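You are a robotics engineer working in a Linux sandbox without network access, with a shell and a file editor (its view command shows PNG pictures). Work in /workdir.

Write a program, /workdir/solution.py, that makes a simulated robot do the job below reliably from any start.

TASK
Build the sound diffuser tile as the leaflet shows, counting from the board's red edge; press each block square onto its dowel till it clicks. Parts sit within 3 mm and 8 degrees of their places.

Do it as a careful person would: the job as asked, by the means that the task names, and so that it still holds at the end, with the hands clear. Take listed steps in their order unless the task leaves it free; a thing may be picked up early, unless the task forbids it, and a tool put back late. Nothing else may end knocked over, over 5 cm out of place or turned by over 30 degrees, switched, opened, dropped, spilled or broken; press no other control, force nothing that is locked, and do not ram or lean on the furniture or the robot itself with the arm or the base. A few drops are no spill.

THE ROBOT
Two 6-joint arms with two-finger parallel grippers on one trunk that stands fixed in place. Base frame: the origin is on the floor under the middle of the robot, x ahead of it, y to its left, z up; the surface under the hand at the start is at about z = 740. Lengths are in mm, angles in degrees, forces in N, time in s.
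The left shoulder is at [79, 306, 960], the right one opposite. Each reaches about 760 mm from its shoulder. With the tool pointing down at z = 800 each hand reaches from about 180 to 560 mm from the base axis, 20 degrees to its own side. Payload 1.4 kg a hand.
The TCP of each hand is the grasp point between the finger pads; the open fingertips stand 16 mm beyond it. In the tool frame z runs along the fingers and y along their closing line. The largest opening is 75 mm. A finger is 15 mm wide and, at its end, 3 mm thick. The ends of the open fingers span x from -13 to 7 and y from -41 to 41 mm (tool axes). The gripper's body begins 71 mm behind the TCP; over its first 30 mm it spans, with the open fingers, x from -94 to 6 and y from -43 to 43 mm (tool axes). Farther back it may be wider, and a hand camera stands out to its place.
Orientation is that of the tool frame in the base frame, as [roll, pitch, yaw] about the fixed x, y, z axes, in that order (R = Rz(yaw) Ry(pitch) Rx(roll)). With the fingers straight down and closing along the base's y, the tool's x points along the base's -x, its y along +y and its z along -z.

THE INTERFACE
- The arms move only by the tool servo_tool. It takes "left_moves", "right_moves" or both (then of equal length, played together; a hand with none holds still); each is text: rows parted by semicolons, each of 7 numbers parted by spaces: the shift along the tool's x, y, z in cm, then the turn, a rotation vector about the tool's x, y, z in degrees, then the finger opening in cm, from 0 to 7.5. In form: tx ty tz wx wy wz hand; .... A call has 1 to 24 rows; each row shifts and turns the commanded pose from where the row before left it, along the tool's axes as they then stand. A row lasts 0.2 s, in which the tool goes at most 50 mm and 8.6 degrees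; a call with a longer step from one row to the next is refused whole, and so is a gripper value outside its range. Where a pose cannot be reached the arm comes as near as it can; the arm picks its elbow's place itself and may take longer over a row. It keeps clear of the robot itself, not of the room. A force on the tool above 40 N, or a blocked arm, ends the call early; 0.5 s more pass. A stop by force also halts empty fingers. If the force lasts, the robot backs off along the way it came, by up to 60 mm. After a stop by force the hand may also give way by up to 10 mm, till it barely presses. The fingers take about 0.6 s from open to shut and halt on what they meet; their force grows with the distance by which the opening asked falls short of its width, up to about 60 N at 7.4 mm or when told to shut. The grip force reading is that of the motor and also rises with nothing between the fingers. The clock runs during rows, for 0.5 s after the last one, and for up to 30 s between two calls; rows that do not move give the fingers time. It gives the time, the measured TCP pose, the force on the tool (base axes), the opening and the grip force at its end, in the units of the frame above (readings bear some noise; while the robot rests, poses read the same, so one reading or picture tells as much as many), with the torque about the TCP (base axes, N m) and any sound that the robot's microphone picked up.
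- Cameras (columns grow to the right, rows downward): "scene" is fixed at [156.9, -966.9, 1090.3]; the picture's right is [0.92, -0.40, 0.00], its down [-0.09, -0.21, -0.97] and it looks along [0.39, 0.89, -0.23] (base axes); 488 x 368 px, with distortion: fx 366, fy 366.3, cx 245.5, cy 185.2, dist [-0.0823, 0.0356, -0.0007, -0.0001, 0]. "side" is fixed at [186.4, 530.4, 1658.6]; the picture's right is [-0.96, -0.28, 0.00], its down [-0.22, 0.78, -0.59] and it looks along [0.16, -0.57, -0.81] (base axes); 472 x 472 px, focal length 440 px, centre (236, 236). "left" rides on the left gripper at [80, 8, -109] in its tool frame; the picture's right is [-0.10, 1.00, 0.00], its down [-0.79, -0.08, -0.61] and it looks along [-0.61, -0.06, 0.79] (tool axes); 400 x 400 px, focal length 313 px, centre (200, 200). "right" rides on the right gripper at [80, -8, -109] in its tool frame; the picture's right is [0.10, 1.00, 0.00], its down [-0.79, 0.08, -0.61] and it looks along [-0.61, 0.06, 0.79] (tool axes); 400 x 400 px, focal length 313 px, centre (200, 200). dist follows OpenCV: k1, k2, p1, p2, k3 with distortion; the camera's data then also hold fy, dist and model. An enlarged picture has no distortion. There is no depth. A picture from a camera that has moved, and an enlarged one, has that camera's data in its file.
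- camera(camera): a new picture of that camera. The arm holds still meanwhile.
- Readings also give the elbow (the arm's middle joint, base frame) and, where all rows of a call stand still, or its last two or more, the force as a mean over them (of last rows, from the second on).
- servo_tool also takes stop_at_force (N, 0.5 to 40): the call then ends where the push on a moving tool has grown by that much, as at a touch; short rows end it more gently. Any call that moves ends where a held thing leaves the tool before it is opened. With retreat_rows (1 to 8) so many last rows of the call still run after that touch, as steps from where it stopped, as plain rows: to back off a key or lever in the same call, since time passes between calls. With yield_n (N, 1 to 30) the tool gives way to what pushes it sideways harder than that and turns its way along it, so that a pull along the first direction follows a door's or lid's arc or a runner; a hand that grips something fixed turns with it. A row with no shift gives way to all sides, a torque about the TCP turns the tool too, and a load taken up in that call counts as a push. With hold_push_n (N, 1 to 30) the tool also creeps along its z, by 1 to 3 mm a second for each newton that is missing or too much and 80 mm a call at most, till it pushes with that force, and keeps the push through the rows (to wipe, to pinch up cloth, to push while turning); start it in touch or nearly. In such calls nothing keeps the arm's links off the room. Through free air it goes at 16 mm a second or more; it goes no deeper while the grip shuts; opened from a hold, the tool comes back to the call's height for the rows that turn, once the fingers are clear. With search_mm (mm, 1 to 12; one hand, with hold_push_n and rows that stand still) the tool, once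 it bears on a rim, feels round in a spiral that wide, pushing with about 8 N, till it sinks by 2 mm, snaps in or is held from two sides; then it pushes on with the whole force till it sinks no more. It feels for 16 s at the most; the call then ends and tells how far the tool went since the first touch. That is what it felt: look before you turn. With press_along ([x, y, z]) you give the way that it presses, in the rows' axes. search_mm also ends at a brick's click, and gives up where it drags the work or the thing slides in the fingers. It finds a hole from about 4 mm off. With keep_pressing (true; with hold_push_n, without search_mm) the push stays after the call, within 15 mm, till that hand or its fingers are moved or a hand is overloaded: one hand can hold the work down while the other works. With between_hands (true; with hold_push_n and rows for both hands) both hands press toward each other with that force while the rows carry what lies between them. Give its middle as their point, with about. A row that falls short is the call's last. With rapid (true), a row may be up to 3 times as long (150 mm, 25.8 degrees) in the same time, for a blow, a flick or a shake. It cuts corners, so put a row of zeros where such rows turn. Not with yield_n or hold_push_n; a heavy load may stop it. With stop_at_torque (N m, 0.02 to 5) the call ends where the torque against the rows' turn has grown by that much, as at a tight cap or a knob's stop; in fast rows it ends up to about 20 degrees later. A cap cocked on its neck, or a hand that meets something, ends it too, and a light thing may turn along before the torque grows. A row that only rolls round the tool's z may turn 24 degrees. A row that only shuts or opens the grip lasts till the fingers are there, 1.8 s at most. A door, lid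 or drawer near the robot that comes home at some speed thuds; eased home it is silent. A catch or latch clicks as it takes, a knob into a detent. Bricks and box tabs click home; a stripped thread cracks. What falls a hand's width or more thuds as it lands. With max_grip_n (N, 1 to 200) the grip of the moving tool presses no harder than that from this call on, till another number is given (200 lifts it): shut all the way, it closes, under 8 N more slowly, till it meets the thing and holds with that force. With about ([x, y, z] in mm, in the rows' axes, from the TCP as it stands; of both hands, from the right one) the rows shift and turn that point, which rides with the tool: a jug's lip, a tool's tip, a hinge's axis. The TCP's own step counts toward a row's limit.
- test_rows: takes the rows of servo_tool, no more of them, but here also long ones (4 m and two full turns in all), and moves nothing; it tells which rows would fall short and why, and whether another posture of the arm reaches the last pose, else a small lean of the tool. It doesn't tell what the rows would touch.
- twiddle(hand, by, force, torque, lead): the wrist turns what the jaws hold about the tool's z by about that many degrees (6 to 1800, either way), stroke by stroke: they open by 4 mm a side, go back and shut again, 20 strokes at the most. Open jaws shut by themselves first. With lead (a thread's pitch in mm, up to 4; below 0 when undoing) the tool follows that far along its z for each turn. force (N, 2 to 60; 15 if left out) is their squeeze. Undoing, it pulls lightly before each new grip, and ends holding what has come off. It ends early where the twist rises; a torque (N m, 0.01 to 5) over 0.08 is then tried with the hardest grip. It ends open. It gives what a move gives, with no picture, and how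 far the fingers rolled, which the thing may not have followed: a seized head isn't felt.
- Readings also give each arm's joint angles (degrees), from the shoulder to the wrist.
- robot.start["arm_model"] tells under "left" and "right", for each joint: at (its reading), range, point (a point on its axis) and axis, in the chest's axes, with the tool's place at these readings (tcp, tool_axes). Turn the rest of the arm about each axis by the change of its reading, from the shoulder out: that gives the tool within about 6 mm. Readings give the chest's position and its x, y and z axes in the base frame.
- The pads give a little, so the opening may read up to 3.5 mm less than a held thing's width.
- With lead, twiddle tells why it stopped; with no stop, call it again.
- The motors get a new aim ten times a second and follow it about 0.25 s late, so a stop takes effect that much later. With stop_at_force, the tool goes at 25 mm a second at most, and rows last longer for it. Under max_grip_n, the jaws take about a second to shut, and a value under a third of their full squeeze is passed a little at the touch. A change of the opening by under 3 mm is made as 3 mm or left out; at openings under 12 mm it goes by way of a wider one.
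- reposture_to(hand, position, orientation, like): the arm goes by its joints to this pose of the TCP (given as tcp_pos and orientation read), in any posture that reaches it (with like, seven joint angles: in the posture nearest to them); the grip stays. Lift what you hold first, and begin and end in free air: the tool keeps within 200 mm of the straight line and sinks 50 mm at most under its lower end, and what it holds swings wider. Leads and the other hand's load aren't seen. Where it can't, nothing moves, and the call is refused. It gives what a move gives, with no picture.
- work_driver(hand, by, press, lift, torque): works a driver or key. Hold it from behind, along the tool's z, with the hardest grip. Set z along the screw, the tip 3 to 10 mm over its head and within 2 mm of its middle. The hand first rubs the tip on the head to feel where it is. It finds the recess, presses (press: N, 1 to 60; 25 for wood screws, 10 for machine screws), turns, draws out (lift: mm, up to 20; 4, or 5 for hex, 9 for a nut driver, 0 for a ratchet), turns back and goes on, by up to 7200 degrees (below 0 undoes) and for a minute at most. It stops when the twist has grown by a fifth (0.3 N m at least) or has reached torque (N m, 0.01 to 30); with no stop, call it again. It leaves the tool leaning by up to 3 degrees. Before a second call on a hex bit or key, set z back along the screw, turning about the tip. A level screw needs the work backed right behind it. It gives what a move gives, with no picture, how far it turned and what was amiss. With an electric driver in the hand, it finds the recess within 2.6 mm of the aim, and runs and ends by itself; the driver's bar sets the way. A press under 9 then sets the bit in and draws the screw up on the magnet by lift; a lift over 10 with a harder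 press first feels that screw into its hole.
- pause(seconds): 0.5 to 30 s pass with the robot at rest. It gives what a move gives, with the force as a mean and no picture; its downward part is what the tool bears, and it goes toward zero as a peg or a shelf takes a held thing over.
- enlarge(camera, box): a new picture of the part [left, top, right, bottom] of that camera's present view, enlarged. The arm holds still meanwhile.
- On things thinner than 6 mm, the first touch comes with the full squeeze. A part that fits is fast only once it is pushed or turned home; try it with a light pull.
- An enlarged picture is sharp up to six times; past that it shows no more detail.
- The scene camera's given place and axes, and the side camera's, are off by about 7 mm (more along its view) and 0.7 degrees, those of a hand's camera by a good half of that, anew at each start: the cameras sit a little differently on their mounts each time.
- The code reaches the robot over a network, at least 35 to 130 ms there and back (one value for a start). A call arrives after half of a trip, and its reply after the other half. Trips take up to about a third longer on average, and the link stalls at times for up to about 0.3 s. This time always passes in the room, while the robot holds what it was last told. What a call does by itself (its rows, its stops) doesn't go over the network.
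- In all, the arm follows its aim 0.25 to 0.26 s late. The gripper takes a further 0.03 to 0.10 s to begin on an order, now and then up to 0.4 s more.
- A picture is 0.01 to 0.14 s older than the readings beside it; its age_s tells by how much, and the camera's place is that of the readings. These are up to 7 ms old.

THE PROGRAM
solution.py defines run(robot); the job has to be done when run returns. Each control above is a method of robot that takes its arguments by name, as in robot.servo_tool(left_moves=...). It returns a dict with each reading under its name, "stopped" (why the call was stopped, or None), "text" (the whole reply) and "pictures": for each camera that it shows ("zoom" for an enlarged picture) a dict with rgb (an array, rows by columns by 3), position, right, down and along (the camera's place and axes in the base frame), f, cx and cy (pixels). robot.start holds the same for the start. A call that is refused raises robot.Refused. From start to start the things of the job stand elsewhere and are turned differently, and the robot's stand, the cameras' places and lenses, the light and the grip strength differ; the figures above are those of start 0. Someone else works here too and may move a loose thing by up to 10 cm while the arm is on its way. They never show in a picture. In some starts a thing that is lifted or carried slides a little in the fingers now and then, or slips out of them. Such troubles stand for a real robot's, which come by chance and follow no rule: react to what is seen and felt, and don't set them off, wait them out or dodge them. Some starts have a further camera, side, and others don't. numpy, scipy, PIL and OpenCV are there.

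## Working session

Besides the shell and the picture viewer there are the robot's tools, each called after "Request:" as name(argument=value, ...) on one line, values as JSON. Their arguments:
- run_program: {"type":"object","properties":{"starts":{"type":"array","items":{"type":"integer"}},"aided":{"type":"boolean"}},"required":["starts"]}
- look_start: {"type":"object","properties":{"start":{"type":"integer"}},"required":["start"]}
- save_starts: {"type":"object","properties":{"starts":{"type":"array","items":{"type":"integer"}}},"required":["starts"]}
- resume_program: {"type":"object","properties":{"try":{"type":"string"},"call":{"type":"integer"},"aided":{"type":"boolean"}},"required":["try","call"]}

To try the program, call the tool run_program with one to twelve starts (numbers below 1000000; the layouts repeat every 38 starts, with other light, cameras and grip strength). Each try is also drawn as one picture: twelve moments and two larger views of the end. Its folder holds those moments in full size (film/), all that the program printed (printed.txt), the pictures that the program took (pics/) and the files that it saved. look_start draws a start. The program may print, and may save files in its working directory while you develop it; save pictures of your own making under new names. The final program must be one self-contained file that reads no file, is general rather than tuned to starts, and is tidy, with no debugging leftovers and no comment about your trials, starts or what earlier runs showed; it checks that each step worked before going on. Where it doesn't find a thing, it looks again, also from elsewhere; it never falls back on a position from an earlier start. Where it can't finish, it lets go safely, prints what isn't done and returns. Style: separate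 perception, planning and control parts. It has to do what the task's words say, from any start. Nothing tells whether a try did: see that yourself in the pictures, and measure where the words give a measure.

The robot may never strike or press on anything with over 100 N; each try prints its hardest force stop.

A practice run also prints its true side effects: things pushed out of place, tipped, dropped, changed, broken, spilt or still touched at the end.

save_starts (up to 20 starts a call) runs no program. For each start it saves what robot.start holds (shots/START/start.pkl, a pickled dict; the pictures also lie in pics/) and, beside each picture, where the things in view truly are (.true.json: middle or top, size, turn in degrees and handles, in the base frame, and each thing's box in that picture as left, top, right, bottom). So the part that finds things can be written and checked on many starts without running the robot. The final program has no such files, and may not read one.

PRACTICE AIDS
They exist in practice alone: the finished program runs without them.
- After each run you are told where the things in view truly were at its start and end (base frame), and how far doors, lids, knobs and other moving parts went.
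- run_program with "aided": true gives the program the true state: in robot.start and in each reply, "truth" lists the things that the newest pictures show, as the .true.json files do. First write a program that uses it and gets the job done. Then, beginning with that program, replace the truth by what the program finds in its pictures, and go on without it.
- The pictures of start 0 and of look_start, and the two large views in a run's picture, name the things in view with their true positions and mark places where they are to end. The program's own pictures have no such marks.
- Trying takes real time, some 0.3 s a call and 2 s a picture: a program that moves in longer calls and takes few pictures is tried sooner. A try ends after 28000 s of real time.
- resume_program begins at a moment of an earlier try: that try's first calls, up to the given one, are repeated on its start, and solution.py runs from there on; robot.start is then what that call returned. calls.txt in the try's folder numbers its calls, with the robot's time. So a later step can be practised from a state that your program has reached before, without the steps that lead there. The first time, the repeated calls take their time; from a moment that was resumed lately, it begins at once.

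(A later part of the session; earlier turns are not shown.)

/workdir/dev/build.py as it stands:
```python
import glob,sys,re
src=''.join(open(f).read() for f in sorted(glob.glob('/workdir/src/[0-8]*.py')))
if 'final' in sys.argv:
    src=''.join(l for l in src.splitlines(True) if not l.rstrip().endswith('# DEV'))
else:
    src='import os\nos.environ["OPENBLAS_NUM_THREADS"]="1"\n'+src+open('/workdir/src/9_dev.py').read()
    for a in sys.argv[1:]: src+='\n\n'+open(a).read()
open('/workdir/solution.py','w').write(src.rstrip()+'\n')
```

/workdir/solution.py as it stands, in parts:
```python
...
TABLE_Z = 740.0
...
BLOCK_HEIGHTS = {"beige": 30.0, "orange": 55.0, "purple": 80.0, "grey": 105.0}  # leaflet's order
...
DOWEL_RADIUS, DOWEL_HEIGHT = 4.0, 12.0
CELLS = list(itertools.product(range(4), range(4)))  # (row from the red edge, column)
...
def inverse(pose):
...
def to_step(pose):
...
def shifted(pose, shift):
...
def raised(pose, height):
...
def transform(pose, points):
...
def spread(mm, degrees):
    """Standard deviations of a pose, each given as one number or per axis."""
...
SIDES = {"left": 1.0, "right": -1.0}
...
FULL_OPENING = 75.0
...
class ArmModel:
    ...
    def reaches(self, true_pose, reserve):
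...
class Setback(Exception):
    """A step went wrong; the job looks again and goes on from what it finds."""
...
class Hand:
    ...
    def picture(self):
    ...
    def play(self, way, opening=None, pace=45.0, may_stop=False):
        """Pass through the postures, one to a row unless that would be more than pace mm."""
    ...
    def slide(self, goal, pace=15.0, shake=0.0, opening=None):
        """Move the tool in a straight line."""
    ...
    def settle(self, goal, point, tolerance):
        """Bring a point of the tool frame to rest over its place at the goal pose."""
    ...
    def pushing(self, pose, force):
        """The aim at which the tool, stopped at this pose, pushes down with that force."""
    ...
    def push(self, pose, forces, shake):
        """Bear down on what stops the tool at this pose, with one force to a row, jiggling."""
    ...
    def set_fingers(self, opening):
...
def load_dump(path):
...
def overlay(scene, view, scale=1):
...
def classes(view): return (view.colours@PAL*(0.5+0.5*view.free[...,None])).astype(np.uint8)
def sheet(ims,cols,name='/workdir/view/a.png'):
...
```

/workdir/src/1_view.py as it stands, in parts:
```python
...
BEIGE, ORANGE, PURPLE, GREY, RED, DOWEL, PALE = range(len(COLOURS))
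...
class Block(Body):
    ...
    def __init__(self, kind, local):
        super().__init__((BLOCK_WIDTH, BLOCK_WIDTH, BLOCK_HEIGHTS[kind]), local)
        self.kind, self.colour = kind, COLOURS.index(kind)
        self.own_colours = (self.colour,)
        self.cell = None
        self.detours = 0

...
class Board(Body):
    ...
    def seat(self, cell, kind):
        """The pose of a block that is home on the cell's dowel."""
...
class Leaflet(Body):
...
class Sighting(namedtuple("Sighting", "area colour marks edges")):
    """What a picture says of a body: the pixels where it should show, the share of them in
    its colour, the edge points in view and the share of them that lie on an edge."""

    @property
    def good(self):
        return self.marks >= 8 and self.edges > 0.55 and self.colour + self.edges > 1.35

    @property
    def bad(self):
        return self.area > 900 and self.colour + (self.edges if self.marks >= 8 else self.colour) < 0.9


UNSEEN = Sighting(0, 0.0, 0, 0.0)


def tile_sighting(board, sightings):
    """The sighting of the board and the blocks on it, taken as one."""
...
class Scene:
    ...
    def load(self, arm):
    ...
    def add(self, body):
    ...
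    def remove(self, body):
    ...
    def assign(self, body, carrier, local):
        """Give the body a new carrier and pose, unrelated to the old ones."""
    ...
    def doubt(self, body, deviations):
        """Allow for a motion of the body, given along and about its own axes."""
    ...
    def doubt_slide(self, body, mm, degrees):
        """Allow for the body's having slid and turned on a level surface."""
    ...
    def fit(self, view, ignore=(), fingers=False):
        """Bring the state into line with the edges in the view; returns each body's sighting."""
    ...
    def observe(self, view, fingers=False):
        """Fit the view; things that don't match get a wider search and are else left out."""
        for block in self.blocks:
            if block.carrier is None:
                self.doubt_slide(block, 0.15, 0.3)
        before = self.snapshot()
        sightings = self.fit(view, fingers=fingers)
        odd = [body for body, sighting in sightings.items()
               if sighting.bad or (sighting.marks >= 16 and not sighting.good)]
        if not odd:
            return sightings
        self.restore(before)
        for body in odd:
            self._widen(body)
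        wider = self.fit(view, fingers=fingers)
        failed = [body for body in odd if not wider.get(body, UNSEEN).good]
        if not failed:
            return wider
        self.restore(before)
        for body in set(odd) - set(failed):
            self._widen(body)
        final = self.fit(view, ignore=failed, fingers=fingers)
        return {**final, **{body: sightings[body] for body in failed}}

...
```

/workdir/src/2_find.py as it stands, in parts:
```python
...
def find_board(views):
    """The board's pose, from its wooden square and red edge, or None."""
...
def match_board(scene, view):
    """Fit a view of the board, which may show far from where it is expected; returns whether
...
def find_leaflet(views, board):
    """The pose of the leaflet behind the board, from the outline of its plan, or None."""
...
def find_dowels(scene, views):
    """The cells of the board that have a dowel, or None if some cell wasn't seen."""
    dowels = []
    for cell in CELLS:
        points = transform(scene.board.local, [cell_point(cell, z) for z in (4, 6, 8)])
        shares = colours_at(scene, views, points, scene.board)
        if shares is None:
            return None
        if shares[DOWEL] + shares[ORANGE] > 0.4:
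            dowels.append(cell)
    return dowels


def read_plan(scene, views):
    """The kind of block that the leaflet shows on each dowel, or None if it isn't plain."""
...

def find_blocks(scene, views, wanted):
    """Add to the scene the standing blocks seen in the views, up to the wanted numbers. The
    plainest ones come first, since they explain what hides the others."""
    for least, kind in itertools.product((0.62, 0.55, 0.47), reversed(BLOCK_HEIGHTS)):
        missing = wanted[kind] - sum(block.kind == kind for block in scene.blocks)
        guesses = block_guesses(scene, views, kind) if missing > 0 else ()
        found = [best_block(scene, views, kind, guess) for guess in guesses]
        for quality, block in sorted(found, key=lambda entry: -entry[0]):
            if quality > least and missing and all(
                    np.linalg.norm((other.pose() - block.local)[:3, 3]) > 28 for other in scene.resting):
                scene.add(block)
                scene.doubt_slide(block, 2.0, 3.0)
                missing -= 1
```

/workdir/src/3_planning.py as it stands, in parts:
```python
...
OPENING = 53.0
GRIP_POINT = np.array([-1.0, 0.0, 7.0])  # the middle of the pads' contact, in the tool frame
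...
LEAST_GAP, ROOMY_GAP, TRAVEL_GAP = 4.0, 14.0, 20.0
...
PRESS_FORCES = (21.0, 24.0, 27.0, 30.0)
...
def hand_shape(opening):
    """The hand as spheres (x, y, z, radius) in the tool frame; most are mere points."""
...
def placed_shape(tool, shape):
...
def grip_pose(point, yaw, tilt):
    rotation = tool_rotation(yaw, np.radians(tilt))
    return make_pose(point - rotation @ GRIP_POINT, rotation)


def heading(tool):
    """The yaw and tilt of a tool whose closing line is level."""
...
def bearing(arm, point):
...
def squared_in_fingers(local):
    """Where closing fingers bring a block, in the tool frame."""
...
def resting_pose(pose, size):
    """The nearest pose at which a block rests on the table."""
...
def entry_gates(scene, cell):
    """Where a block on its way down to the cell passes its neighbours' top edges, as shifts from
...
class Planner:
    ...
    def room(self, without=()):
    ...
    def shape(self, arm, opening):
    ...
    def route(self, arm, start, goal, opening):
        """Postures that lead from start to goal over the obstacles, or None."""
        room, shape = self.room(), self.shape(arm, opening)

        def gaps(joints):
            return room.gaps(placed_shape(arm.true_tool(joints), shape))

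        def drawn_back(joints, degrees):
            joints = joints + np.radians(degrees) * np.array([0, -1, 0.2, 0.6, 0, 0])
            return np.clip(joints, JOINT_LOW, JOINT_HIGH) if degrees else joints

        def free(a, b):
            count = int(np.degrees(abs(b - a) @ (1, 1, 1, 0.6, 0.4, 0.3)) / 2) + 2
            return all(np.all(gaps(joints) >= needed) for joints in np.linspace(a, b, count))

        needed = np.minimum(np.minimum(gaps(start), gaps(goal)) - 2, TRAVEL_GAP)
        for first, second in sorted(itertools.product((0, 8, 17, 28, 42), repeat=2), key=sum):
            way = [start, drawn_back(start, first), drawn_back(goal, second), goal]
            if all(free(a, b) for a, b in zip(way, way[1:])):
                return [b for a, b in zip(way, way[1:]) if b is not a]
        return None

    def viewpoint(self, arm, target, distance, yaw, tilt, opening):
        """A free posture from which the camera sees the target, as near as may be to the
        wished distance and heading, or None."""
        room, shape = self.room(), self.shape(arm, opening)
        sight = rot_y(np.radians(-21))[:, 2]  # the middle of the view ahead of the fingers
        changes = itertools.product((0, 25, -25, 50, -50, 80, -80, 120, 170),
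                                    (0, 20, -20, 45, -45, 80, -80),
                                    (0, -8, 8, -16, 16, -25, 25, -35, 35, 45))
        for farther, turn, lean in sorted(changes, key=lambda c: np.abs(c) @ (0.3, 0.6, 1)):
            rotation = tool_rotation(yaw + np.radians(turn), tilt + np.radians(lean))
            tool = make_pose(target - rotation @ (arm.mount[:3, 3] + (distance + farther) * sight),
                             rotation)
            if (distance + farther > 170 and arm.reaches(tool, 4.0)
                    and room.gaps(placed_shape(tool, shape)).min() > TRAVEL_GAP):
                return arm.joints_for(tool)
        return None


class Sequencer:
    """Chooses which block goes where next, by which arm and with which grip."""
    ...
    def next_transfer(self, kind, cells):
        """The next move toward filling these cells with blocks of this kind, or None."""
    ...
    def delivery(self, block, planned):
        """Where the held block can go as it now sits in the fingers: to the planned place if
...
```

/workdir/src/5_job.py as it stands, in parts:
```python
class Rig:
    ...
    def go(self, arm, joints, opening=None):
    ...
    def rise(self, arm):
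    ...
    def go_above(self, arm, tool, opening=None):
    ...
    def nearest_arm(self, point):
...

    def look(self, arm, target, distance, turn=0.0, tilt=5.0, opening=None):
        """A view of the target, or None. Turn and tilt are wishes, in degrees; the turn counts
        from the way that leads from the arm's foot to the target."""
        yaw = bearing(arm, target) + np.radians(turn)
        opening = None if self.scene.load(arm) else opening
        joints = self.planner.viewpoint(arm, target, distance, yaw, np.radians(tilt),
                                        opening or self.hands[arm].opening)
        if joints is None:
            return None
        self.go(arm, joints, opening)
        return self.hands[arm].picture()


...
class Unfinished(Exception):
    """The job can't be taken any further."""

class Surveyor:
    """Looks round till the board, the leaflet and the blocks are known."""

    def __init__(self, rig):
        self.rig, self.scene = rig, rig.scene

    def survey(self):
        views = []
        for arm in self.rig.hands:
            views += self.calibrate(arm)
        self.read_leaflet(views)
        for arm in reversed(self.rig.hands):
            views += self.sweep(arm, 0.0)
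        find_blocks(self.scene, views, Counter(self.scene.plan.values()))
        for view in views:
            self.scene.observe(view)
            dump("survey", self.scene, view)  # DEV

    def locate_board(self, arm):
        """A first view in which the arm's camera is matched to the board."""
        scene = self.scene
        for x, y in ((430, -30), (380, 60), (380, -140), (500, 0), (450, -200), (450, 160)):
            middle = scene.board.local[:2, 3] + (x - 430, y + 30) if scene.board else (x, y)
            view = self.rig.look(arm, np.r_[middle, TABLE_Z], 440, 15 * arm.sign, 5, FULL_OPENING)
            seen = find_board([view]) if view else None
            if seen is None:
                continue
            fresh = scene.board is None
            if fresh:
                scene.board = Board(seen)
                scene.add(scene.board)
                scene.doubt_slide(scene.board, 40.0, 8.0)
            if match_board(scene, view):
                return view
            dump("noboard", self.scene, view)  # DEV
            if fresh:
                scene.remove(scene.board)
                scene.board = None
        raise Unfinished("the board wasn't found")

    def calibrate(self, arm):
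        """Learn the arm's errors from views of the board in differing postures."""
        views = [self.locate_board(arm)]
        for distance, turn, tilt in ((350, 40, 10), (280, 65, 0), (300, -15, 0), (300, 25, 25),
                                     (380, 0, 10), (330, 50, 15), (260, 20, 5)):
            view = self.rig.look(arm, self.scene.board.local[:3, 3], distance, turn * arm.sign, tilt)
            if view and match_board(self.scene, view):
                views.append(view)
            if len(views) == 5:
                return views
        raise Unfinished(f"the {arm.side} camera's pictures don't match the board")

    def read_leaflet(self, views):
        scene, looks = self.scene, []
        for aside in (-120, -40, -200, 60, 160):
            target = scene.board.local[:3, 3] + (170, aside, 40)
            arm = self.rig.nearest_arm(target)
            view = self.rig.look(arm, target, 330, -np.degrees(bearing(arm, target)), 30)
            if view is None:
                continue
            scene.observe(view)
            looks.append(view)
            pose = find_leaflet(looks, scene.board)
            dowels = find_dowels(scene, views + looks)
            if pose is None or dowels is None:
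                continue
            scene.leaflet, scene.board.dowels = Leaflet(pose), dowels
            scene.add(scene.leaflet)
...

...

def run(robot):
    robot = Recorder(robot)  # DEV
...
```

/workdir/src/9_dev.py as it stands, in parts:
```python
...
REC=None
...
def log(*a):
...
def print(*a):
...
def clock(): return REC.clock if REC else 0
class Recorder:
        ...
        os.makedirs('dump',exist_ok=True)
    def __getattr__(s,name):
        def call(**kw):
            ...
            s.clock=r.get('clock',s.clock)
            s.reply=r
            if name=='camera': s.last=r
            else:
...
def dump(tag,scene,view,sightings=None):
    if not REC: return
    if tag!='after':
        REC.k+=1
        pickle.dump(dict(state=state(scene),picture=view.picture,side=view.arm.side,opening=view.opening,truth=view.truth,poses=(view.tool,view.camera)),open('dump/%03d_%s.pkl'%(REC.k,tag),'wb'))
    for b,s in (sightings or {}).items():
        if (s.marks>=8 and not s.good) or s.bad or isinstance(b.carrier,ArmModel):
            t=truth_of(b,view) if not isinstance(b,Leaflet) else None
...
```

```bash
cd /workdir && python3 - <<'EOF'
p='/workdir/src/2_find.py'; s=open(p).read()
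s=s.replace("(0.62, 0.55, 0.47)","(0.62, 0.56, 0.5)")
s=s.replace('''    """The cells of the board that have a dowel, or None if some cell wasn't seen."""''','''    """The cells of the board that have a dowel, or None if that isn't plain for some cell."""''')
s=s.replace('''        if shares is None:
            return None
        if shares[DOWEL] + shares[ORANGE] > 0.4:
''','''        if shares is None or 0.12 < shares[DOWEL] + shares[ORANGE] < 0.35:
            return None
        if shares[DOWEL] + shares[ORANGE] > 0.12:
''')
s=s.replace('''def find_blocks(scene, views, wanted):
    """Add to the scene the standing blocks seen in the views, up to the wanted numbers. The
    plainest ones come first, since they explain what hides the others."""
''','''def find_blocks(scene, views, ghosts=()):
    """Add to the scene the standing blocks seen in the views, as many as the plan needs, but
    none at the places of ghosts. The plainest come first: they explain what hides the others."""
    wanted = Counter(scene.plan.values())
''')
s=s.replace('''            if quality > least and missing and all(
                    np.linalg.norm((other.pose() - block.local)[:3, 3]) > 28 for other in scene.resting):
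''','''            taken = [other.pose()[:3, 3] for other in scene.resting] + list(ghosts)
            if quality > least and missing and all(
                    np.linalg.norm(place - block.local[:3, 3]) > 28 for place in taken):
''')
open(p,'w').write(s)

p='/workdir/src/5_job.py'; s=open(p).read()
a=s.index("class Surveyor")
s=s[:a]+'''class Surveyor:
    """Looks round till the board, the leaflet and the blocks are known."""

    def __init__(self, rig):
        self.rig, self.scene = rig, rig.scene
        self.hints = []  # where blocks that have gone missing were last known to be
        self.ghosts = []  # places at which a closer look showed no block

    def survey(self):
        views = []
        for arm in self.rig.hands:
            views += self.calibrate(arm)
        self.read_leaflet(views)
        for arm in reversed(self.rig.hands):
            views += self.sweep(arm, 0.0)
        for view in views:
            self.scene.observe(view)
        find_blocks(self.scene, views)
        for view in views:
            self.scene.observe(view)
            dump("survey", self.scene, view)  # DEV

    def locate_board(self, arm):
        """A view in which the arm's camera is matched to the board."""
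        scene = self.scene
        for x, y in ((430, -30), (380, 60), (380, -140), (500, 0), (450, -200), (450, 160)):
            middle = scene.board.local[:2, 3] + (x - 430, y + 30) if scene.board else (x, y)
            view = self.rig.look(arm, np.r_[middle, TABLE_Z], 440, 15 * arm.sign, 5)
            seen = find_board([view]) if view else None
            if seen is None:
                continue
            fresh = scene.board is None
            if fresh:
                scene.board = Board(seen)
                scene.add(scene.board)
                scene.doubt_slide(scene.board, 40.0, 8.0)
            if match_board(scene, view):
                return view
            dump("noboard", self.scene, view)  # DEV
            if fresh:
                scene.remove(scene.board)
                scene.board = None
        raise Unfinished("the board wasn't found")

    def calibrate(self, arm):
        """Learn the arm's errors from views of the board in differing postures."""
        views = [self.locate_board(arm)]
        for distance, turn, tilt in ((350, 40, 10), (280, 65, 0), (300, -15, 0), (300, 25, 25),
                                     (380, 0, 10), (330, 50, 15), (260, 20, 5)):
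            view = self.rig.look(arm, self.scene.board.local[:3, 3], distance, turn * arm.sign, tilt)
            if view and match_board(self.scene, view):
                views.append(view)
            if len(views) == 5:
                return views
        raise Unfinished(f"the {arm.side} camera's pictures don't match the board")

    def read_leaflet(self, views):
        scene, looks = self.scene, []
        for aside in (-120, -40, -200, 60, 160):
            target = scene.board.local[:3, 3] + (170, aside, 40)
            arm = self.rig.nearest_arm(target)
            view = self.rig.look(arm, target, 330, -np.degrees(bearing(arm, target)), 30)
            if view is None:
                continue
            looks.append(view)
            for other in views + looks:
                scene.observe(other)
            pose = find_leaflet(looks, scene.board)
            dowels = find_dowels(scene, views + looks)
            if pose is None or dowels is None:
                continue
            scene.leaflet, scene.board.dowels = Leaflet(pose), dowels
            scene.add(scene.leaflet)
            scene.doubt_slide(scene.leaflet, 10.0, 5.0)
            scene.doubt(scene.leaflet, spread(3.0, 0.3))
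            for other in [view] + views + looks:
                scene.fit(other)
            scene.plan = read_plan(scene, looks)
            log("plan", scene.plan and "".join(scene.plan.get(c, "-")[0] for c in CELLS), scene.leaflet.local[:3, 3])  # DEV
            if scene.plan:
                views += looks
                return
            scene.remove(scene.leaflet)
            scene.leaflet = None
        raise Unfinished("the leaflet couldn't be read")

    def sweep(self, arm, turn):
        """Views that cover the arm's side of the table round the board."""
        views = []
        for ahead, aside in ((200, 280), (100, 170), (30, 310), (-60, 200), (-140, 290), (-150, 60)):
            target = self.scene.board.local[:3, 3] + (ahead, aside * arm.sign, 20)
            view = self.rig.look(arm, target, 370, turn, 0)
            if view:
                self.scene.observe(view, fingers=True)
                views.append(view)
        return views

    def study(self, arm, target, distance, turn=0.0, tilt=5.0):
        """Look at the target and update the scene; returns the sightings."""
        view = self.rig.look(arm, target, distance, turn, tilt)
        return self.take_in(view) if view else {}

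    def take_in(self, view):
        dump("before", self.scene, view)  # DEV
        sightings = self.scene.observe(view)
        dump("after", self.scene, view, sightings)  # DEV
        return sightings

    def confirm(self, block):
        """Make sure, by views of its own, that a loose block is where it is thought to be."""
        place = block.local[:3, 3]
        for turn in (0, 50, -50):
            sighting = self.study(self.rig.nearest_arm(place), place, 280, turn).get(block, UNSEEN)
            if sighting.good:
                return
            if sighting.bad:
                break
        self.ghosts.append(place)
        self.forget(block, place)
        raise Setback(f"the {block} isn't where it was")

    def forget(self, block, place):
        self.hints.append(np.r_[place[:2], TABLE_Z + 20])
        self.scene.remove(block)

    def find_missing(self):
        """Look for the blocks whose places are unknown: round the hints, then everywhere."""
        scene, views = self.scene, []
        for turn in (0, 45, -45):
            for hint in self.hints:
                view = self.rig.look(self.rig.nearest_arm(hint), hint, 400, turn, 0)
                if view:
                    self.take_in(view)
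                    views.append(view)
        self.hints = []
        for turn in (None, 30, -30):
            for arm in self.rig.hands if turn else ():
                views += self.sweep(arm, turn)
            find_blocks(scene, views, self.ghosts)
            if scene.complete:
                return
        self.ghosts = []
        find_blocks(scene, views)


class Mounting:
    """Brings a held block down between its neighbours, onto its dowel and home."""
    HOVER = 7.0

    def __init__(self, surveyor, transfer):
        self.surveyor, self.scene = surveyor, surveyor.scene
        self.block, self.cell = transfer.block, transfer.cell
        self.hand = surveyor.rig.hands[transfer.put.arm]
        self.seat = inverse(self.scene.board.local) @ transfer.target

    def tool(self, shift=(0.0, 0.0, 0.0)):
        """The tool's pose with the block so far from its seat, in the board's axes."""
        return self.scene.board.local @ shifted(self.seat, shift) @ inverse(self.block.local)

    @property
    def foot(self):
        return transform(self.block.local, (0, 0, -self.block.size[2] / 2))

    @property
    def height(self):
        return transform(self.hand.tool, self.foot)[2] - transform(self.tool(), self.foot)[2]

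    def carry_out(self):
        """Returns whether the block clicked."""
        clicks = self.hand.clicks
        for gate in entry_gates(self.scene, self.cell):
            if not any(self.pass_edges(gate) for _ in range(4)):
                raise Setback(f"the {self.block} didn't pass its neighbours")
        if not any(self.thread(aside) for aside in ((0, 0), (0, 0), (2, 0), (-1, 2), (-1, -2))):
            raise Setback(f"the {self.block} didn't go onto its dowel")
        for force in PRESS_FORCES:
            self.press(force)
            if self.hand.clicks > clicks:
                return True
            self.sight()
        return False

    def sight(self):
        """Measure anew how the block sits in the fingers and where the board is; returns whether
        the picture fits."""
        self.scene.doubt(self.block, spread(1.0, 1.5))
        self.scene.doubt_slide(self.scene.board, 1.0, 0.4)
        sightings = self.surveyor.take_in(self.hand.picture())
        tile = tile_sighting(self.scene.board, sightings)
        log("   sight", transform(self.hand.tool, self.foot) - transform(self.tool(), self.foot), "tile %d %.2f" % (tile.marks, tile.edges))  # DEV
        return not sightings.get(self.block, UNSEEN).bad and (tile.marks < 30 or tile.edges > 0.45)

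    def hover(self, gate):
        self.hand.slide(raised(self.tool(gate), self.HOVER), 10.0, 0.7)
        if not self.sight():
            raise Setback(f"the held {self.block} or the board isn't where it was")
        if self.height < gate[2] + self.HOVER / 2:
            self.hand.slide(raised(self.tool(gate), self.HOVER), 10.0, 0.7)
        self.hand.settle(raised(self.tool(gate), self.HOVER), self.foot, 1.4)

    def pass_edges(self, gate):
        self.hover(gate)
        self.hand.slide(raised(self.tool(gate), -7.0), 2.5, 0.7)
        log("   gate", gate, transform(self.hand.tool, self.foot) - transform(self.tool(gate), self.foot))  # DEV
        return self.height < gate[2] - 3

    def thread(self, aside):
        """Let the hole feel its way onto the dowel under a light, growing push."""
        gate = np.r_[aside, DOWEL_HEIGHT - 1]
        self.hover(gate)
        self.hand.slide(self.tool(gate), 2.0, 0.6)
        for forces in (np.linspace(1, 4, 13), np.linspace(4, 10, 13)):
            self.hand.push(self.tool(gate), forces, 0.8)
            log("   thread", forces[-1], transform(self.hand.tool, self.foot) - transform(self.tool(), self.foot))  # DEV
            if self.height < DOWEL_HEIGHT / 2:
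                return True
        return False

    def press(self, force):
        self.hand.push(self.tool(), [0.4 * force, 0.6 * force, 0.8 * force] + [force] * 6, 0.5)
        log("   pressed", force, self.hand.clicks, self.hand.reply[self.hand.side + "_contact_force"], np.degrees(to_step(inverse(self.tool()) @ self.hand.tool)[3:]))  # DEV
        self.hand.play([self.hand.pushing(self.tool(), 1.0)], pace=12.0, may_stop=True)


class Builder:
    """Carries the blocks to the board in the leaflet's order."""
    MOST_SETBACKS = 25

    def __init__(self, rig):
        self.rig, self.scene, self.planner = rig, rig.scene, rig.planner
        self.surveyor = Surveyor(rig)
        self.sequencer = self.transfer = None
        self.failures = 0  # of the present transfer

    def open_cells(self):
        filled = {block.cell for block in self.scene.blocks}
        return [cell for cell in self.scene.plan if cell not in filled]

    def build(self):
        self.surveyor.survey()
        self.sequencer = Sequencer(self.scene, self.planner)
        setbacks = 0
        while self.open_cells():
            try:
                self.take_step()
            except Setback as setback:
                print(f"Trying again: {setback}.")
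                log("SETBACK", clock(), REC.n, setback)  # DEV
                setbacks += 1
                setbacks += 3  # DEV
                if setbacks > self.MOST_SETBACKS:
                    raise Unfinished("too many steps went wrong") from setback
                self.recover()

    def take_step(self):
        """Deliver the block that is held, or else pick up the next one."""
        held = [block for block in self.scene.blocks if block not in self.scene.resting]
        if held:
            self.deliver(held[0])
            return
        if not self.scene.complete:
            self.surveyor.find_missing()
        cells = self.open_cells()
        kind = min((self.scene.plan[cell] for cell in cells), key=BLOCK_HEIGHTS.get)
        self.transfer = transfer = self.sequencer.next_transfer(
            kind, [cell for cell in cells if self.scene.plan[cell] == kind])
        if transfer is None:
            dump("stuck", self.scene, self.rig.hands[self.scene.arms["left"]].picture())  # DEV
            raise Unfinished(f"no {kind} block can be brought to the board")
        log("TRANSFER", clock(), REC.n, transfer.block, transfer.block.local[:2, 3], transfer.take.arm.side, np.degrees(heading(transfer.take.tool)), transfer.cell or transfer.target[:2, 3], np.degrees(heading(transfer.put.tool)))  # DEV
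        self.failures = 0
        self.pick(transfer.block, transfer.take)

    def inspect(self, grip, target, distance):
        """Look at the target with the tool headed much as for the grip."""
        yaw, tilt = np.degrees(heading(grip.tool))
        return self.surveyor.study(grip.arm, target, distance,
                                   yaw - np.degrees(bearing(grip.arm, target)), np.clip(tilt, 0, 30))

    def pick(self, block, grip):
        arm, hand = grip.arm, self.rig.hands[grip.arm]
        hold = inverse(block.local) @ grip.tool
        sightings = self.inspect(grip, block.local[:3, 3], 240)
        for other in self.scene.loose:
            sighting = sightings.get(other, UNSEEN)
            if sighting.bad or (other is block and not sighting.good):
                self.surveyor.confirm(other)
        self.rig.go_above(arm, self.free_grip(block, hold, grip), grip.opening)
        hand.slide(raised(block.local @ hold, 42.0), 25.0, 0.5)
        if self.surveyor.take_in(hand.picture()).get(block, UNSEEN).doubtful:
            raise Setback(f"the {block} isn't under the fingers")
        tool = self.free_grip(block, hold, grip)
        hand.slide(tool, 12.0, 0.7)
        hand.settle(tool, GRIP_POINT, 2.0)
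        hand.set_fingers(0.0)
        if not hand.holding:
            raise Setback(f"the fingers missed the {block}")
        self.scene.assign(block, arm, squared_in_fingers(inverse(hand.tool) @ block.local))
        self.scene.doubt(block, spread(1.0, 1.5))
        self.rig.rise(arm)

    def free_grip(self, block, hold, grip):
        """The tool's pose for this hold of the block as last seen, provided there is room."""
        tool = block.local @ hold
        gaps = self.planner.room((block, "unknown")).gaps(placed_shape(tool, hand_shape(grip.opening)))
        if gaps.min() < LEAST_GAP - 2 or not grip.arm.reaches(tool, -5.0):
            raise Setback(f"the {block} needs another grip")
        return tool

    def deliver(self, block):
        planned = self.transfer if self.failures < 3 else self.sequencer.delivery(block, None)
        if planned is None or self.failures > 5:
            raise Unfinished(f"the held {block} can't be put down")
        self.check_destination(planned)
        self.transfer = self.sequencer.delivery(block, planned)
        if self.transfer is None:
            raise Unfinished(f"there is no place for the held {block}")
        self.rig.go_above(block.carrier, self.transfer.put.tool)
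        if self.transfer.cell:
            self.mount(self.transfer)
        else:
            self.set_down(block, self.transfer.put)

    def check_destination(self, transfer):
        """Look at the held block and at where it is to go."""
        block, board = transfer.block, self.scene.board
        for distance in (250, 320, 380):
            target = board.seat(transfer.cell, block.kind) if transfer.cell else transfer.target
            self.scene.doubt(block, spread(1.0, 1.5))
            sightings = self.inspect(transfer.put, np.r_[target[:2, 3], TABLE_Z + 20], distance)
            tile = tile_sighting(board, sightings)
            log("   destination tile %d %.2f" % (tile.marks, tile.edges))  # DEV
            if transfer.cell and tile.edges < 0.6:
                self.scene.doubt_slide(board, 60.0, 15.0)
                self.surveyor.locate_board(block.carrier)
            elif sightings.get(block, UNSEEN).good:
                return
        raise Setback(f"the held {block} and its place aren't seen clearly")

    def mount(self, transfer):
        block, arm = transfer.block, transfer.put.arm
        mounting = Mounting(self.surveyor, transfer)
        block.home = mounting.carry_out()
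        log("   HOME" if block.home else "NOCLICK")  # DEV
        self.rig.hands[arm].set_fingers(OPENING)
        self.scene.assign(block, self.scene.board, mounting.seat)
        self.scene.doubt_slide(block, 0.3, 1.0)
        self.scene.doubt_slide(self.scene.board, 1.5, 0.5)
        block.cell = transfer.cell
        self.rig.rise(arm)

    def set_down(self, block, grip):
        arm, hand = grip.arm, self.rig.hands[grip.arm]
        hand.slide(raised(grip.tool, -2.0), 10.0, 0.5)
        hand.set_fingers(min(FULL_OPENING, hand.width + 17))
        self.scene.assign(block, None, resting_pose(hand.tool @ block.local, block.size))
        self.scene.doubt_slide(block, 1.5, 3.0)
        block.detours += 1
        self.rig.rise(arm)

    def recover(self):
        self.failures += 1
        if self.transfer:
            self.sequencer.setbacks.update((self.transfer.block, self.transfer.cell))
        for arm, hand in self.rig.hands.items():
            block = self.scene.load(arm)
            if block and not hand.holding:
                self.surveyor.forget(block, hand.tool[:3, 3])
            if hand.opening == 0 and not hand.holding:
                hand.set_fingers(OPENING)
            self.rig.rise(arm)


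'''+s[s.index("def run(robot)"):]
s=s.replace("    def look(self, arm, target, distance, turn=0.0, tilt=5.0, opening=None):","    def look(self, arm, target, distance, turn, tilt):")
s=s.replace("        opening = None if self.scene.load(arm) else opening\n","        opening = None if self.scene.load(arm) else FULL_OPENING\n")
s=s.replace('''np.radians(tilt),
                                        opening or self.hands[arm].opening)''','''np.radians(tilt))''')
open(p,'w').write(s)
p='/workdir/src/3_planning.py'; s=open(p).read()
s=s.replace("def viewpoint(self, arm, target, distance, yaw, tilt, opening):","def viewpoint(self, arm, target, distance, yaw, tilt):")
s=s.replace('''        room, shape = self.room(), self.shape(arm, opening)
        sight =''','''        room, shape = self.room(), self.shape(arm, FULL_OPENING)
        sight =''')
open(p,'w').write(s)
p='/workdir/src/1_view.py'; s=open(p).read()
s=s.replace('''

UNSEEN = ''','''
    @property
    def doubtful(self):
        return self.bad or (self.marks >= 16 and not self.good)


UNSEEN = ''',1)
s=s.replace('''        odd = [body for body, sighting in sightings.items()
               if sighting.bad or (sighting.marks >= 16 and not sighting.good)]''','''        odd = [body for body, sighting in sightings.items() if sighting.doubtful]''')
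s=s.replace("        self.cell = None\n","        self.cell, self.home = None, False\n")
open(p,'w').write(s)
p='/workdir/src/9_dev.py'; s=open(p).read()
s=s.replace("            s.reply=r\n","""            s.reply=r; s.monitor(r)
""")
s=s.replace("    def __getattr__(s,name):","""    known=None; tcp=[]; held=[]
    def monitor(s,r):
        if 'left_tcp_pos' in r: s.held=s.tcp; s.tcp=[np.array(r[k+'_tcp_pos']) for k in SIDES if 20<r[k+'_grip_width']<50]
        T=r.get('truth') or []
        if s.known is None: s.known=list(s.start.get('truth') or [])
        for t in T:
            c=np.array(t['centre'])
            if any(k['name']==t['name'] and np.linalg.norm(c-k['centre'])<3.5 and abs(k['tilt']-t['tilt'])<4 for k in s.known): continue
            s.known.append(t)
            if not any(np.linalg.norm(c-p)<60 for p in s.tcp+s.held) or 'board' in t['name']: log('MOVED',s.n,s.clock,t['name'],t['centre'],t['yaw'],t['tilt'])
    def __getattr__(s,name):""")
s=s.replace("if (s.marks>=8 and not s.good) or s.bad or isinstance(b.carrier,ArmModel):","if s.doubtful:")
s=s.replace("    if tag!='after':\n","""    L=scene.load(view.arm)
    if L and tag=='before': REC.grip=L.local
    if L and tag=='after':
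        d=to_step(inverse(REC.grip)@L.local)
        if np.linalg.norm(d[:3])>2.5 or np.linalg.norm(d[3:])>.04: log('SLID',REC.k,REC.n,d[:3],np.degrees(d[3:]))
    if tag!='after':
""")
open(p,'w').write(s)
EOF
python3 dev/build.py && python3 -c "import solution" && python3 -m pyflakes solution.py 2>&1 | head -5
cat > dev/rep.py <<'EOF'
import sys,glob,re
for d in sorted(glob.glob('/workdir/runs/%s_*'%sys.argv[1])):
    L=open(d+'/log.txt').read().split('\n'); n=lambda k: sum(k in l for l in L)
    print(d.split('/')[-1],[l[5:21] for l in L if l.startswith('plan')],'transfers',n('TRANSFER'),'home',n('HOME'),'gates',n('   gate'),'stuck',sum(float(l.split()[-1].strip(']') or l.split()[-2])>-3 for l in L if l.startswith('   gate')),'thread',n('thread 4'),n('thread 10'),'press',n('pressed'),'doubt',n('   see'))
    E=[re.sub(r' +',' ',l).replace('[ ','[').replace('.0,',',')[:150] for l in L if l.startswith(('MOVED','SETBACK','!!','SLID','NOCLICK','NOTE'))]
    for l in E[:int(sys.argv[2]) if len(sys.argv)>2 else 10]: print('    ',l)
EOF
```

```text
python3.13: No module named pyflakes
```

Request:
run_program(starts=[1,3,5,11], aided=true)

```text
start 1: the program ran to its end; ended at 336 s after 180 calls; force stops 0; side effects: df beige is still touched; picture: runs/015_start1/film.png
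truly, at the start (base frame, mm): dowel board middle [372.0, -85.0, 756.0], turned -89.0 degrees; purple block middle [390.0, 205.0, 780.0], turned 153.0 degrees; beige block middle [223.0, -190.0, 755.0], turned 51.0 degrees; grey block middle [304.0, -280.0, 792.0], turned -87.0 degrees; orange block middle [603.0, -356.0, 767.0], turned -127.0 degrees; beige block middle [422.0, -248.0, 755.0], turned -129.0 degrees; grey block middle [369.0, 125.0, 792.0], turned 155.0 degrees; orange block middle [303.0, 61.0, 767.0], turned -20.0 degrees; purple block middle [415.0, -323.0, 780.0], turned 20.0 degrees; orange block middle [219.0, -14.0, 767.0], turned -50.0 degrees; purple block middle [432.0, 69.0, 780.0], turned -13.0 degrees; beige block middle [212.0, -308.0, 755.0], turned 85.0 degrees; grey block middle [442.0, -414.0, 792.0], turned 116.0 degrees; orange block middle [351.0, -360.0, 767.0], turned 164.0 degrees; beige block middle [490.0, 184.0, 755.0], turned 49.0 degrees; grey block middle [225.0, 161.0, 792.0], turned -30.0 degrees
truly, at the end (base frame, mm): dowel board middle [371.0, -85.0, 756.0], turned -89.0 degrees; purple block middle [390.0, 205.0, 780.0], turned 153.0 degrees; beige block middle [390.0, -24.0, 776.0], turned 1.0 degrees; grey block middle [491.0, 178.0, 792.0], turned -90.0 degrees; orange block middle [603.0, -356.0, 767.0], turned -127.0 degrees; beige block middle [431.0, -64.0, 775.0], turned -89.0 degrees; grey block middle [369.0, 125.0, 792.0], turned 155.0 degrees; orange block middle [303.0, 61.0, 767.0], turned -20.0 degrees; purple block middle [415.0, -323.0, 780.0], turned 20.0 degrees; orange block middle [219.0, -14.0, 767.0], turned -50.0 degrees; purple block middle [432.0, 69.0, 780.0], turned -13.0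 degrees; beige block middle [234.0, -305.0, 889.0], turned -1.0 degrees; grey block middle [442.0, -414.0, 792.0], turned 116.0 degrees; orange block middle [351.0, -360.0, 767.0], turned 164.0 degrees; beige block middle [352.0, -145.0, 775.0], turned 91.0 degrees; grey block middle [225.0, 161.0, 792.0], turned -30.0 degrees
Not finished: the held beige block can't be put down.

start 3: the program crashed; ended at 87 s after 54 calls; force stops 0; side effects: none; picture: runs/015_start3/film.png
truly, at the start (base frame, mm): dowel board middle [393.0, -93.0, 756.0], turned -85.0 degrees; purple block middle [295.0, 64.0, 780.0], turned 39.0 degrees; beige block middle [524.0, 205.0, 755.0], turned 131.0 degrees; grey block middle [654.0, -381.0, 792.0], turned -168.0 degrees; orange block middle [379.0, -253.0, 767.0], turned -125.0 degrees; beige block middle [477.0, -248.0, 755.0], turned 135.0 degrees; grey block middle [460.0, 78.0, 792.0], turned -7.0 degrees; orange block middle [275.0, 173.0, 767.0], turned -132.0 degrees; purple block middle [266.0, -253.0, 780.0], turned -52.0 degrees; orange block middle [395.0, 56.0, 767.0], turned -109.0 degrees; purple block middle [351.0, 133.0, 780.0], turned 64.0 degrees; beige block middle [239.0, -130.0, 755.0], turned 91.0 degrees; grey block middle [470.0, -314.0, 792.0], turned 170.0 degrees; orange block middle [343.0, -341.0, 767.0], turned -135.0 degrees; beige block middle [243.0, -10.0, 755.0], turned -82.0 degrees; grey block middle [413.0, 232.0, 792.0], turned 45.0 degrees
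truly, at the end (base frame, mm): dowel board middle [393.0, -93.0, 756.0], turned -85.0 degrees; purple block middle [295.0, 64.0, 780.0], turned 39.0 degrees; beige block middle [524.0, 205.0, 755.0], turned 131.0 degrees; grey block middle [654.0, -381.0, 792.0], turned -168.0 degrees; orange block middle [379.0, -253.0, 767.0], turned -125.0 degrees; beige block middle [477.0, -248.0, 755.0], turned 135.0 degrees; grey block middle [460.0, 78.0, 792.0], turned -7.0 degrees; orange block middle [275.0, 173.0, 767.0], turned -132.0 degrees; purple block middle [266.0, -253.0, 780.0], turned -52.0 degrees; orange block middle [395.0, 56.0, 767.0], turned -109.0 degrees; purple block middle [351.0, 133.0, 780.0], turned 64.0 degrees; beige block middle [239.0, -130.0, 755.0], turned 91.0 degrees; grey block middle [470.0, -314.0, 792.0], turned 170.0 degrees; orange block middle [343.0, -341.0, 767.0], turned -135.0 degrees; beige block middle [243.0, -10.0, 755.0], turned -82.0 degrees; grey block middle [413.0, 232.0, 792.0], turned 45.0 degrees
Traceback (most recent call last):
  File "solution.py", line 2053, in run
    builder.build()
    ~~~~~~~~~~~~~^^
  File "solution.py", line 1917, in build
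    self.take_step()
    ~~~~~~~~~~~~~~^^
  File "solution.py", line 1934, in take_step
    self.surveyor.find_missing()
    ~~~~~~~~~~~~~~~~~~~~~~~~~~^^
  File "solution.py", line 1811, in find_missing
    find_blocks(scene, views, self.ghosts)
    ~~~~~~~~~~~^^^^^^^^^^^^^^^^^^^^^^^^^^^
  File "solution.py", line 1062, in find_blocks
    guesses = block_guesses(scene, views, kind) if missing > 0 else ()
              ~~~~~~~~~~~~~^^^^^^^^^^^^^^^^^^^^
  File "solution.py", line 1008, in block_guesses
    scores.append(correlate(footprint, face / face.sum() - rim / rim.sum()))
                  ~~~~~~~~~^^^^^^^^^^^^^^^^^^^^^^^^^^^^^^^^^^^^^^^^^^^^^^^^
  File "solution.py", line 863, in correlate
    return cv2.filter2D(image, -1, template.astype(np.float32), borderType=cv2.BORDER_CONSTANT)
           ~~~~~~~~~~~~^^^^^^^^^^^^^^^^^^^^^^^^^^^^^^^^^^^^^^^^^^^^^^^^^^^^^^^^^^^^^^^^^^^^^^^^
cv2.error: OpenCV(4.12.0) :-1: error: (-5:Bad argument) in function 'filter2D'
> Overload resolution failed:
>  - src is not a numpy array, neither a scalar
>  - Expected Ptr<cv::UMat> for argument 'src'

start 5: the program ran to its end; ended at 978 s after 520 calls; force stops 0; side effects: none; picture: runs/015_start5/film.png
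truly, at the start (base frame, mm): dowel board middle [415.0, -90.0, 756.0], turned -90.0 degrees; purple block middle [476.0, 165.0, 780.0], turned -171.0 degrees; beige block middle [307.0, 65.0, 755.0], turned -66.0 degrees; grey block middle [267.0, -361.0, 792.0], turned -51.0 degrees; orange block middle [381.0, -365.0, 767.0], turned 148.0 degrees; beige block middle [263.0, -101.0, 755.0], turned -21.0 degrees; grey block middle [342.0, 163.0, 792.0], turned -57.0 degrees; orange block middle [369.0, 98.0, 767.0], turned -180.0 degrees; purple block middle [243.0, -236.0, 780.0], turned 125.0 degrees; orange block middle [238.0, 65.0, 767.0], turned 166.0 degrees; purple block middle [498.0, 73.0, 780.0], turned -83.0 degrees; beige block middle [277.0, -171.0, 755.0], turned -7.0 degrees; grey block middle [490.0, -297.0, 792.0], turned -25.0 degrees; orange block middle [349.0, -280.0, 767.0], turned 45.0 degrees; beige block middle [436.0, 92.0, 755.0], turned -88.0 degrees; grey block middle [555.0, 175.0, 792.0], turned 5.0 degrees
truly, at the end (base frame, mm): dowel board middle [415.0, -90.0, 756.0], turned -90.0 degrees; purple block middle [395.0, -110.0, 800.0], turned -90.0 degrees; beige block middle [355.0, -110.0, 775.0], turned 90.0 degrees; grey block middle [435.0, -70.0, 813.0], turned 0.0 degrees; orange block middle [395.0, -30.0, 788.0], turned 90.0 degrees; beige block middle [475.0, -70.0, 775.0], turned 0.0 degrees; grey block middle [355.0, -150.0, 813.0], turned 0.0 degrees; orange block middle [355.0, -70.0, 788.0], turned 179.0 degrees; purple block middle [435.0, -150.0, 800.0], turned 180.0 degrees; orange block middle [435.0, -110.0, 788.0], turned -180.0 degrees; purple block middle [475.0, -30.0, 800.0], turned -90.0 degrees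; beige block middle [435.0, -30.0, 775.0], turned 0.0 degrees; grey block middle [475.0, -110.0, 813.0], turned 89.0 degrees; orange block middle [475.0, -150.0, 788.0], turned 180.0 degrees; beige block middle [395.0, -150.0, 775.0], turned 0.0 degrees; grey block middle [355.0, -30.0, 813.0], turned -1.0 degrees
The tile is built.

start 11: the program ran to its end; ended at 958 s after 512 calls; force stops 0; side effects: none; picture: runs/015_start11/film.png
truly, at the start (base frame, mm): dowel board middle [458.0, -140.0, 756.0], turned 78.0 degrees; purple block middle [520.0, 47.0, 780.0], turned -126.0 degrees; beige block middle [285.0, -137.0, 755.0], turned 178.0 degrees; grey block middle [632.0, -410.0, 792.0], turned 149.0 degrees; orange block middle [318.0, -365.0, 767.0], turned -76.0 degrees; beige block middle [392.0, -402.0, 755.0], turned 5.0 degrees; grey block middle [372.0, 53.0, 792.0], turned 99.0 degrees; orange block middle [366.0, 141.0, 767.0], turned 112.0 degrees; purple block middle [449.0, -311.0, 780.0], turned -48.0 degrees; orange block middle [306.0, 29.0, 767.0], turned -115.0 degrees; purple block middle [434.0, 47.0, 780.0], turned -91.0 degrees; beige block middle [369.0, -297.0, 755.0], turned -91.0 degrees; grey block middle [466.0, -393.0, 792.0], turned -127.0 degrees; orange block middle [314.0, -466.0, 767.0], turned 7.0 degrees; beige block middle [701.0, 145.0, 755.0], turned -121.0 degrees; grey block middle [434.0, 106.0, 792.0], turned 76.0 degrees
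truly, at the end (base frame, mm): dowel board middle [457.0, -141.0, 756.0], turned 78.0 degrees; purple block middle [450.0, -78.0, 800.0], turned 168.0 degrees; beige block middle [489.0, -86.0, 775.0], turned 167.0 degrees; grey block middle [403.0, -108.0, 813.0], turned -102.0 degrees; orange block middle [511.0, -173.0, 788.0], turned 78.0 degrees; beige block middle [425.0, -195.0, 775.0], turned 78.0 degrees; grey block middle [503.0, -212.0, 813.0], turned 77.0 degrees; orange block middle [464.0, -203.0, 788.0], turned 78.0 degrees; purple block middle [481.0, -125.0, 800.0], turned -13.0 degrees; orange block middle [411.0, -69.0, 788.0], turned 167.0 degrees; purple block middle [386.0, -186.0, 800.0], turned -101.0 degrees; beige block middle [520.0, -134.0, 775.0], turned -13.0 degrees; grey block middle [433.0, -156.0, 813.0], turned -13.0 degrees; orange block middle [442.0, -117.0, 788.0], turned 167.0 degrees; beige block middle [394.0, -147.0, 775.0], turned -12.0 degrees; grey block middle [529.0, -95.0, 813.0], turned 78.0 degrees
The tile is built.
```

```bash
cd /workdir && python3 dev/rep.py 015
```

```text
015_start1 ['pbgobgopo-pbgobg'] transfers 6 home 3 gates 1 stuck 0 thread 3 0 press 4 doubt 0
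     !! 104 198.5 None ['heard: pop']
     SETBACK 325.3 168 no free way for the right arm
     SETBACK 327.0 170 no free way for the right arm
     SETBACK 328.7 172 no free way for the right arm
     SETBACK 330.5 174 no free way for the right arm
     SETBACK 332.4 176 no free way for the right arm
     SETBACK 334.3 178 no free way for the right arm
015_start11 ['pbgobgopo-pbgobg'] transfers 17 home 15 gates 23 stuck 0 thread 16 1 press 15 doubt 5
015_start3 ['pbgobgopo-pbgobg'] transfers 0 home 0 gates 0 stuck 0 thread 0 0 press 0 doubt 0
015_start5 ['pbgobgopo-pbgobg'] transfers 15 home 15 gates 24 stuck 1 thread 15 0 press 15 doubt 8
```

```bash
cd /workdir && grep -v "^guess\|^board\|settle" runs/015_start1/log.txt | sed 's/  */ /g; s/\[ /[/g' | cut -c1-160 | head -40; grep "^guess" runs/015_start3/log.txt | awk '{printf "%s ", $0} END {print ""}' | sed 's/guess //g; s/  */ /g'; grep -h "   see" runs/015_start{5,11}/log.txt | sed 's/  */ /g; s/\[ /[/g' | cut -c1-140
```

```text
plan pbgobgopo-pbgobg [570.2 -91.4 872.2]
TRANSFER 98.3 60 beige block [415.8 -251.1] right [50.5 15. ] (0, 1) [90.7 15. ]
 destination tile 356 0.91
 sight [0.5 -0.7 18.3] tile 236 0.93
 thread 4.0 [-0.6 -0.3 0.1]
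 pressed 21.0 1 [1.1, 1.1, 21.2] [-0.2 0.3 0.1]
 HOME
TRANSFER 154.0 80 beige block [217.4 -192.3] right [50.7 0. ] (1, 0) [90.7 0. ]
 destination tile 319 0.94
 sight [0.1 1.2 36.6] tile 260 0.93
 gate [-2.2 0. 30. ] [1. -0.5 -5.8]
 sight [-1.8 0.7 18.8] tile 250 0.94
 thread 4.0 [0.9 -1.4 0.5]
 pressed 21.0 1 [-1.4, -0.8, 20.5] [0.7 -0. 0.2]
 sight [0.4 -0.1 0.4] tile 241 0.93
 pressed 24.0 2 [-0.8, -0.8, 24.2] [0.6 -0.4 0.5]
!! 104 198.5 None ['heard: pop']
 HOME
TRANSFER 201.7 106 beige block [485.5 181.1] left [-40.6 15. ] (2, 3) [0.6 15. ]
 destination tile 349 0.93
 sight [-2.1 0.6 16.3] tile 279 0.87
 thread 4.0 [0.3 1. 0.8]
 pressed 21.0 1 [-3.0, 4.5, 20.0] [-0.4 0.2 0.2]
 HOME
TRANSFER 248.4 129 grey block [298.3 -283.3] left [-87.2 40. ] [485. 172.] [-90. 40.]
 destination tile 53 0.74
TRANSFER 277.7 144 beige block [205.9 -311. ] right [-5.5 -20. ] [225. -308.] [-90. -20.]
 destination tile 0 0.00
TRANSFER 310.9 159 beige block [226.7 -307.6] right [-90.3 8. ] (3, 2) [90.6 8. ]
SETBACK 325.3 168 no free way for the right arm
SETBACK 327.0 170 no free way for the right arm
SETBACK 328.7 172 no free way for the right arm
SETBACK 330.5 174 no free way for the right arm
SETBACK 332.4 176 no free way for the right arm
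SETBACK 334.3 178 no free way for the right arm
grey [ 456.7 -318.4] 0.83 grey [450.3 74. ] 0.86 grey [ 133.2 -421.4] 0.3 grey [137.6 198.5] 0.22 grey [ 135.6 -138.2] 0.08 grey [136.8 55. ] 0.21 grey [637.5 103.4] 0.33 grey [136.2 136. ] 0.18 purple [340.8 129.9] 0.82 purple [ 253.4 -256.5] 0.81 purple [284.8 61.3] 0.79 orange [384.3 53. ] 0.78 orange [ 365.8 -257. ] 0.8 orange [ 329. -344.5] 0.77 orange [265. 170.8] 0.41 beige [ 226.5 -131.9] 0.88 beige [231.8 -12.4] 0.86 beige [ 463.8 -252.6] 0.85 beige [515.2 201. ] 0.88 beige [407.4 244.1] 0.1 beige [ 179.5 -356.6] 0.09 beige [736.5 44.4] 0.15 beige [ 352.6 -337.9] 0.01 grey [ 131.5 -422.2] 0.3 grey [136.4 198.4] 0.22 grey [ 134.1 -137.8] 0.08 grey [136.6 54.8] 0.22 grey [633.6 98. ] 0.31 grey [135.3 132.2] 0.21 grey [135.3 88.6] 0.2 grey [ 639.3 -386.4] 0.74 orange [265.3 170.9] 0.41 grey [ 131.3 -421.8] 0.3 grey [136.4 198.4] 0.22 grey [ 134.1 -137.8] 0.08 grey [136.6 54.8] 0.22 grey [633.6 98. ] 0.31 grey [135.3 132.2] 0.21 grey [135.3 88.6] 0.2 grey [136. 168.3] 0.12 orange [265.3 170.9] 0.41 
 see 47 call 174 weak Board [411.1 -93.1 750. ] 4230 0.91 95 0.49 ([415.0, -90.0, 756.0], 0)
 see 59 call 228 BAD grey None [339.3 161.3 792.5] 21564 0.10 72 0.72 ([342.0, 163.0, 792.0], 0)
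 see 61 call 236 BAD beige (2, 3) [390.9 -151.2 775. ] 1134 0.42 13 0.46 ([395.0, -150.0, 775.0], 0)
 see 76 call 319 weak Board [411.5 -91.1 750. ] 3789 0.84 61 0.52 ([415.0, -90.0, 756.0], 0)
 see 99 call 455 weak Board [411.5 -91.4 750. ] 4455 0.90 86 0.50 ([415.0, -90.0, 756.0], 0)
 see 101 call 463 BAD purple (2, 2) [391.3 -112.7 800. ] 3213 0.33 17 0.47 ([395.0, -110.0, 800.0], 0)
 see 102 call 469 BAD purple (2, 2) [391.3 -112.8 800. ] 2241 0.26 10 0.10 ([395.0, -110.0, 800.0], 0)
 see 105 call 490 weak Board [412. -91.5 750. ] 4365 0.90 61 0.43 ([415.0, -90.0, 756.0], 0)
 see 46 call 164 weak grey None [461.1 -399.8 792.5] 3069 0.94 24 0.38 ([466.0, -393.0, 792.0], 0)
 see 91 call 388 weak Board [454.3 -146.4 750. ] 3222 0.94 26 0.35 ([457.0, -140.0, 756.0], 0)
 see 96 call 413 weak Board [454.6 -145.7 750. ] 4338 0.92 53 0.11 ([457.0, -140.0, 756.0], 0)
 see 97 call 418 weak Board [454.2 -146.1 750. ] 3915 0.86 65 0.48 ([457.0, -140.0, 756.0], 0)
 see 99 call 424 weak purple (0, 0) [381.4 -191.2 800. ] 4257 0.80 23 0.39 ([386.0, -186.0, 800.0], 0)
```

```bash
cd /workdir && python3 dev/crop.py 015_start3:265,171,770 015_start3:403,229,800 && cp view/a.png view/b.png && cat > /tmp/a.py <<'EOF'
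import sys,glob; sys.path.insert(0,'/workdir')
from solution import *
ims=[]
for run,k in (('015_start5',59),('015_start5',102),('015_start11',96),('015_start5',61)):
    sc,v=load_dump(glob.glob('runs/%s/dump/%03d*'%(run,k))[0]); s=sc.observe(v)
    ims+=[cv2.resize(x,(270,270),interpolation=cv2.INTER_AREA) for x in (overlay(sc,v),classes(v))]
sheet(ims,4)
cv2.imwrite('view/a.png',np.vstack([cv2.imread('view/b.png'),cv2.imread('view/a.png')]))
EOF
python3 /tmp/a.py
```

```text
(no output)
```

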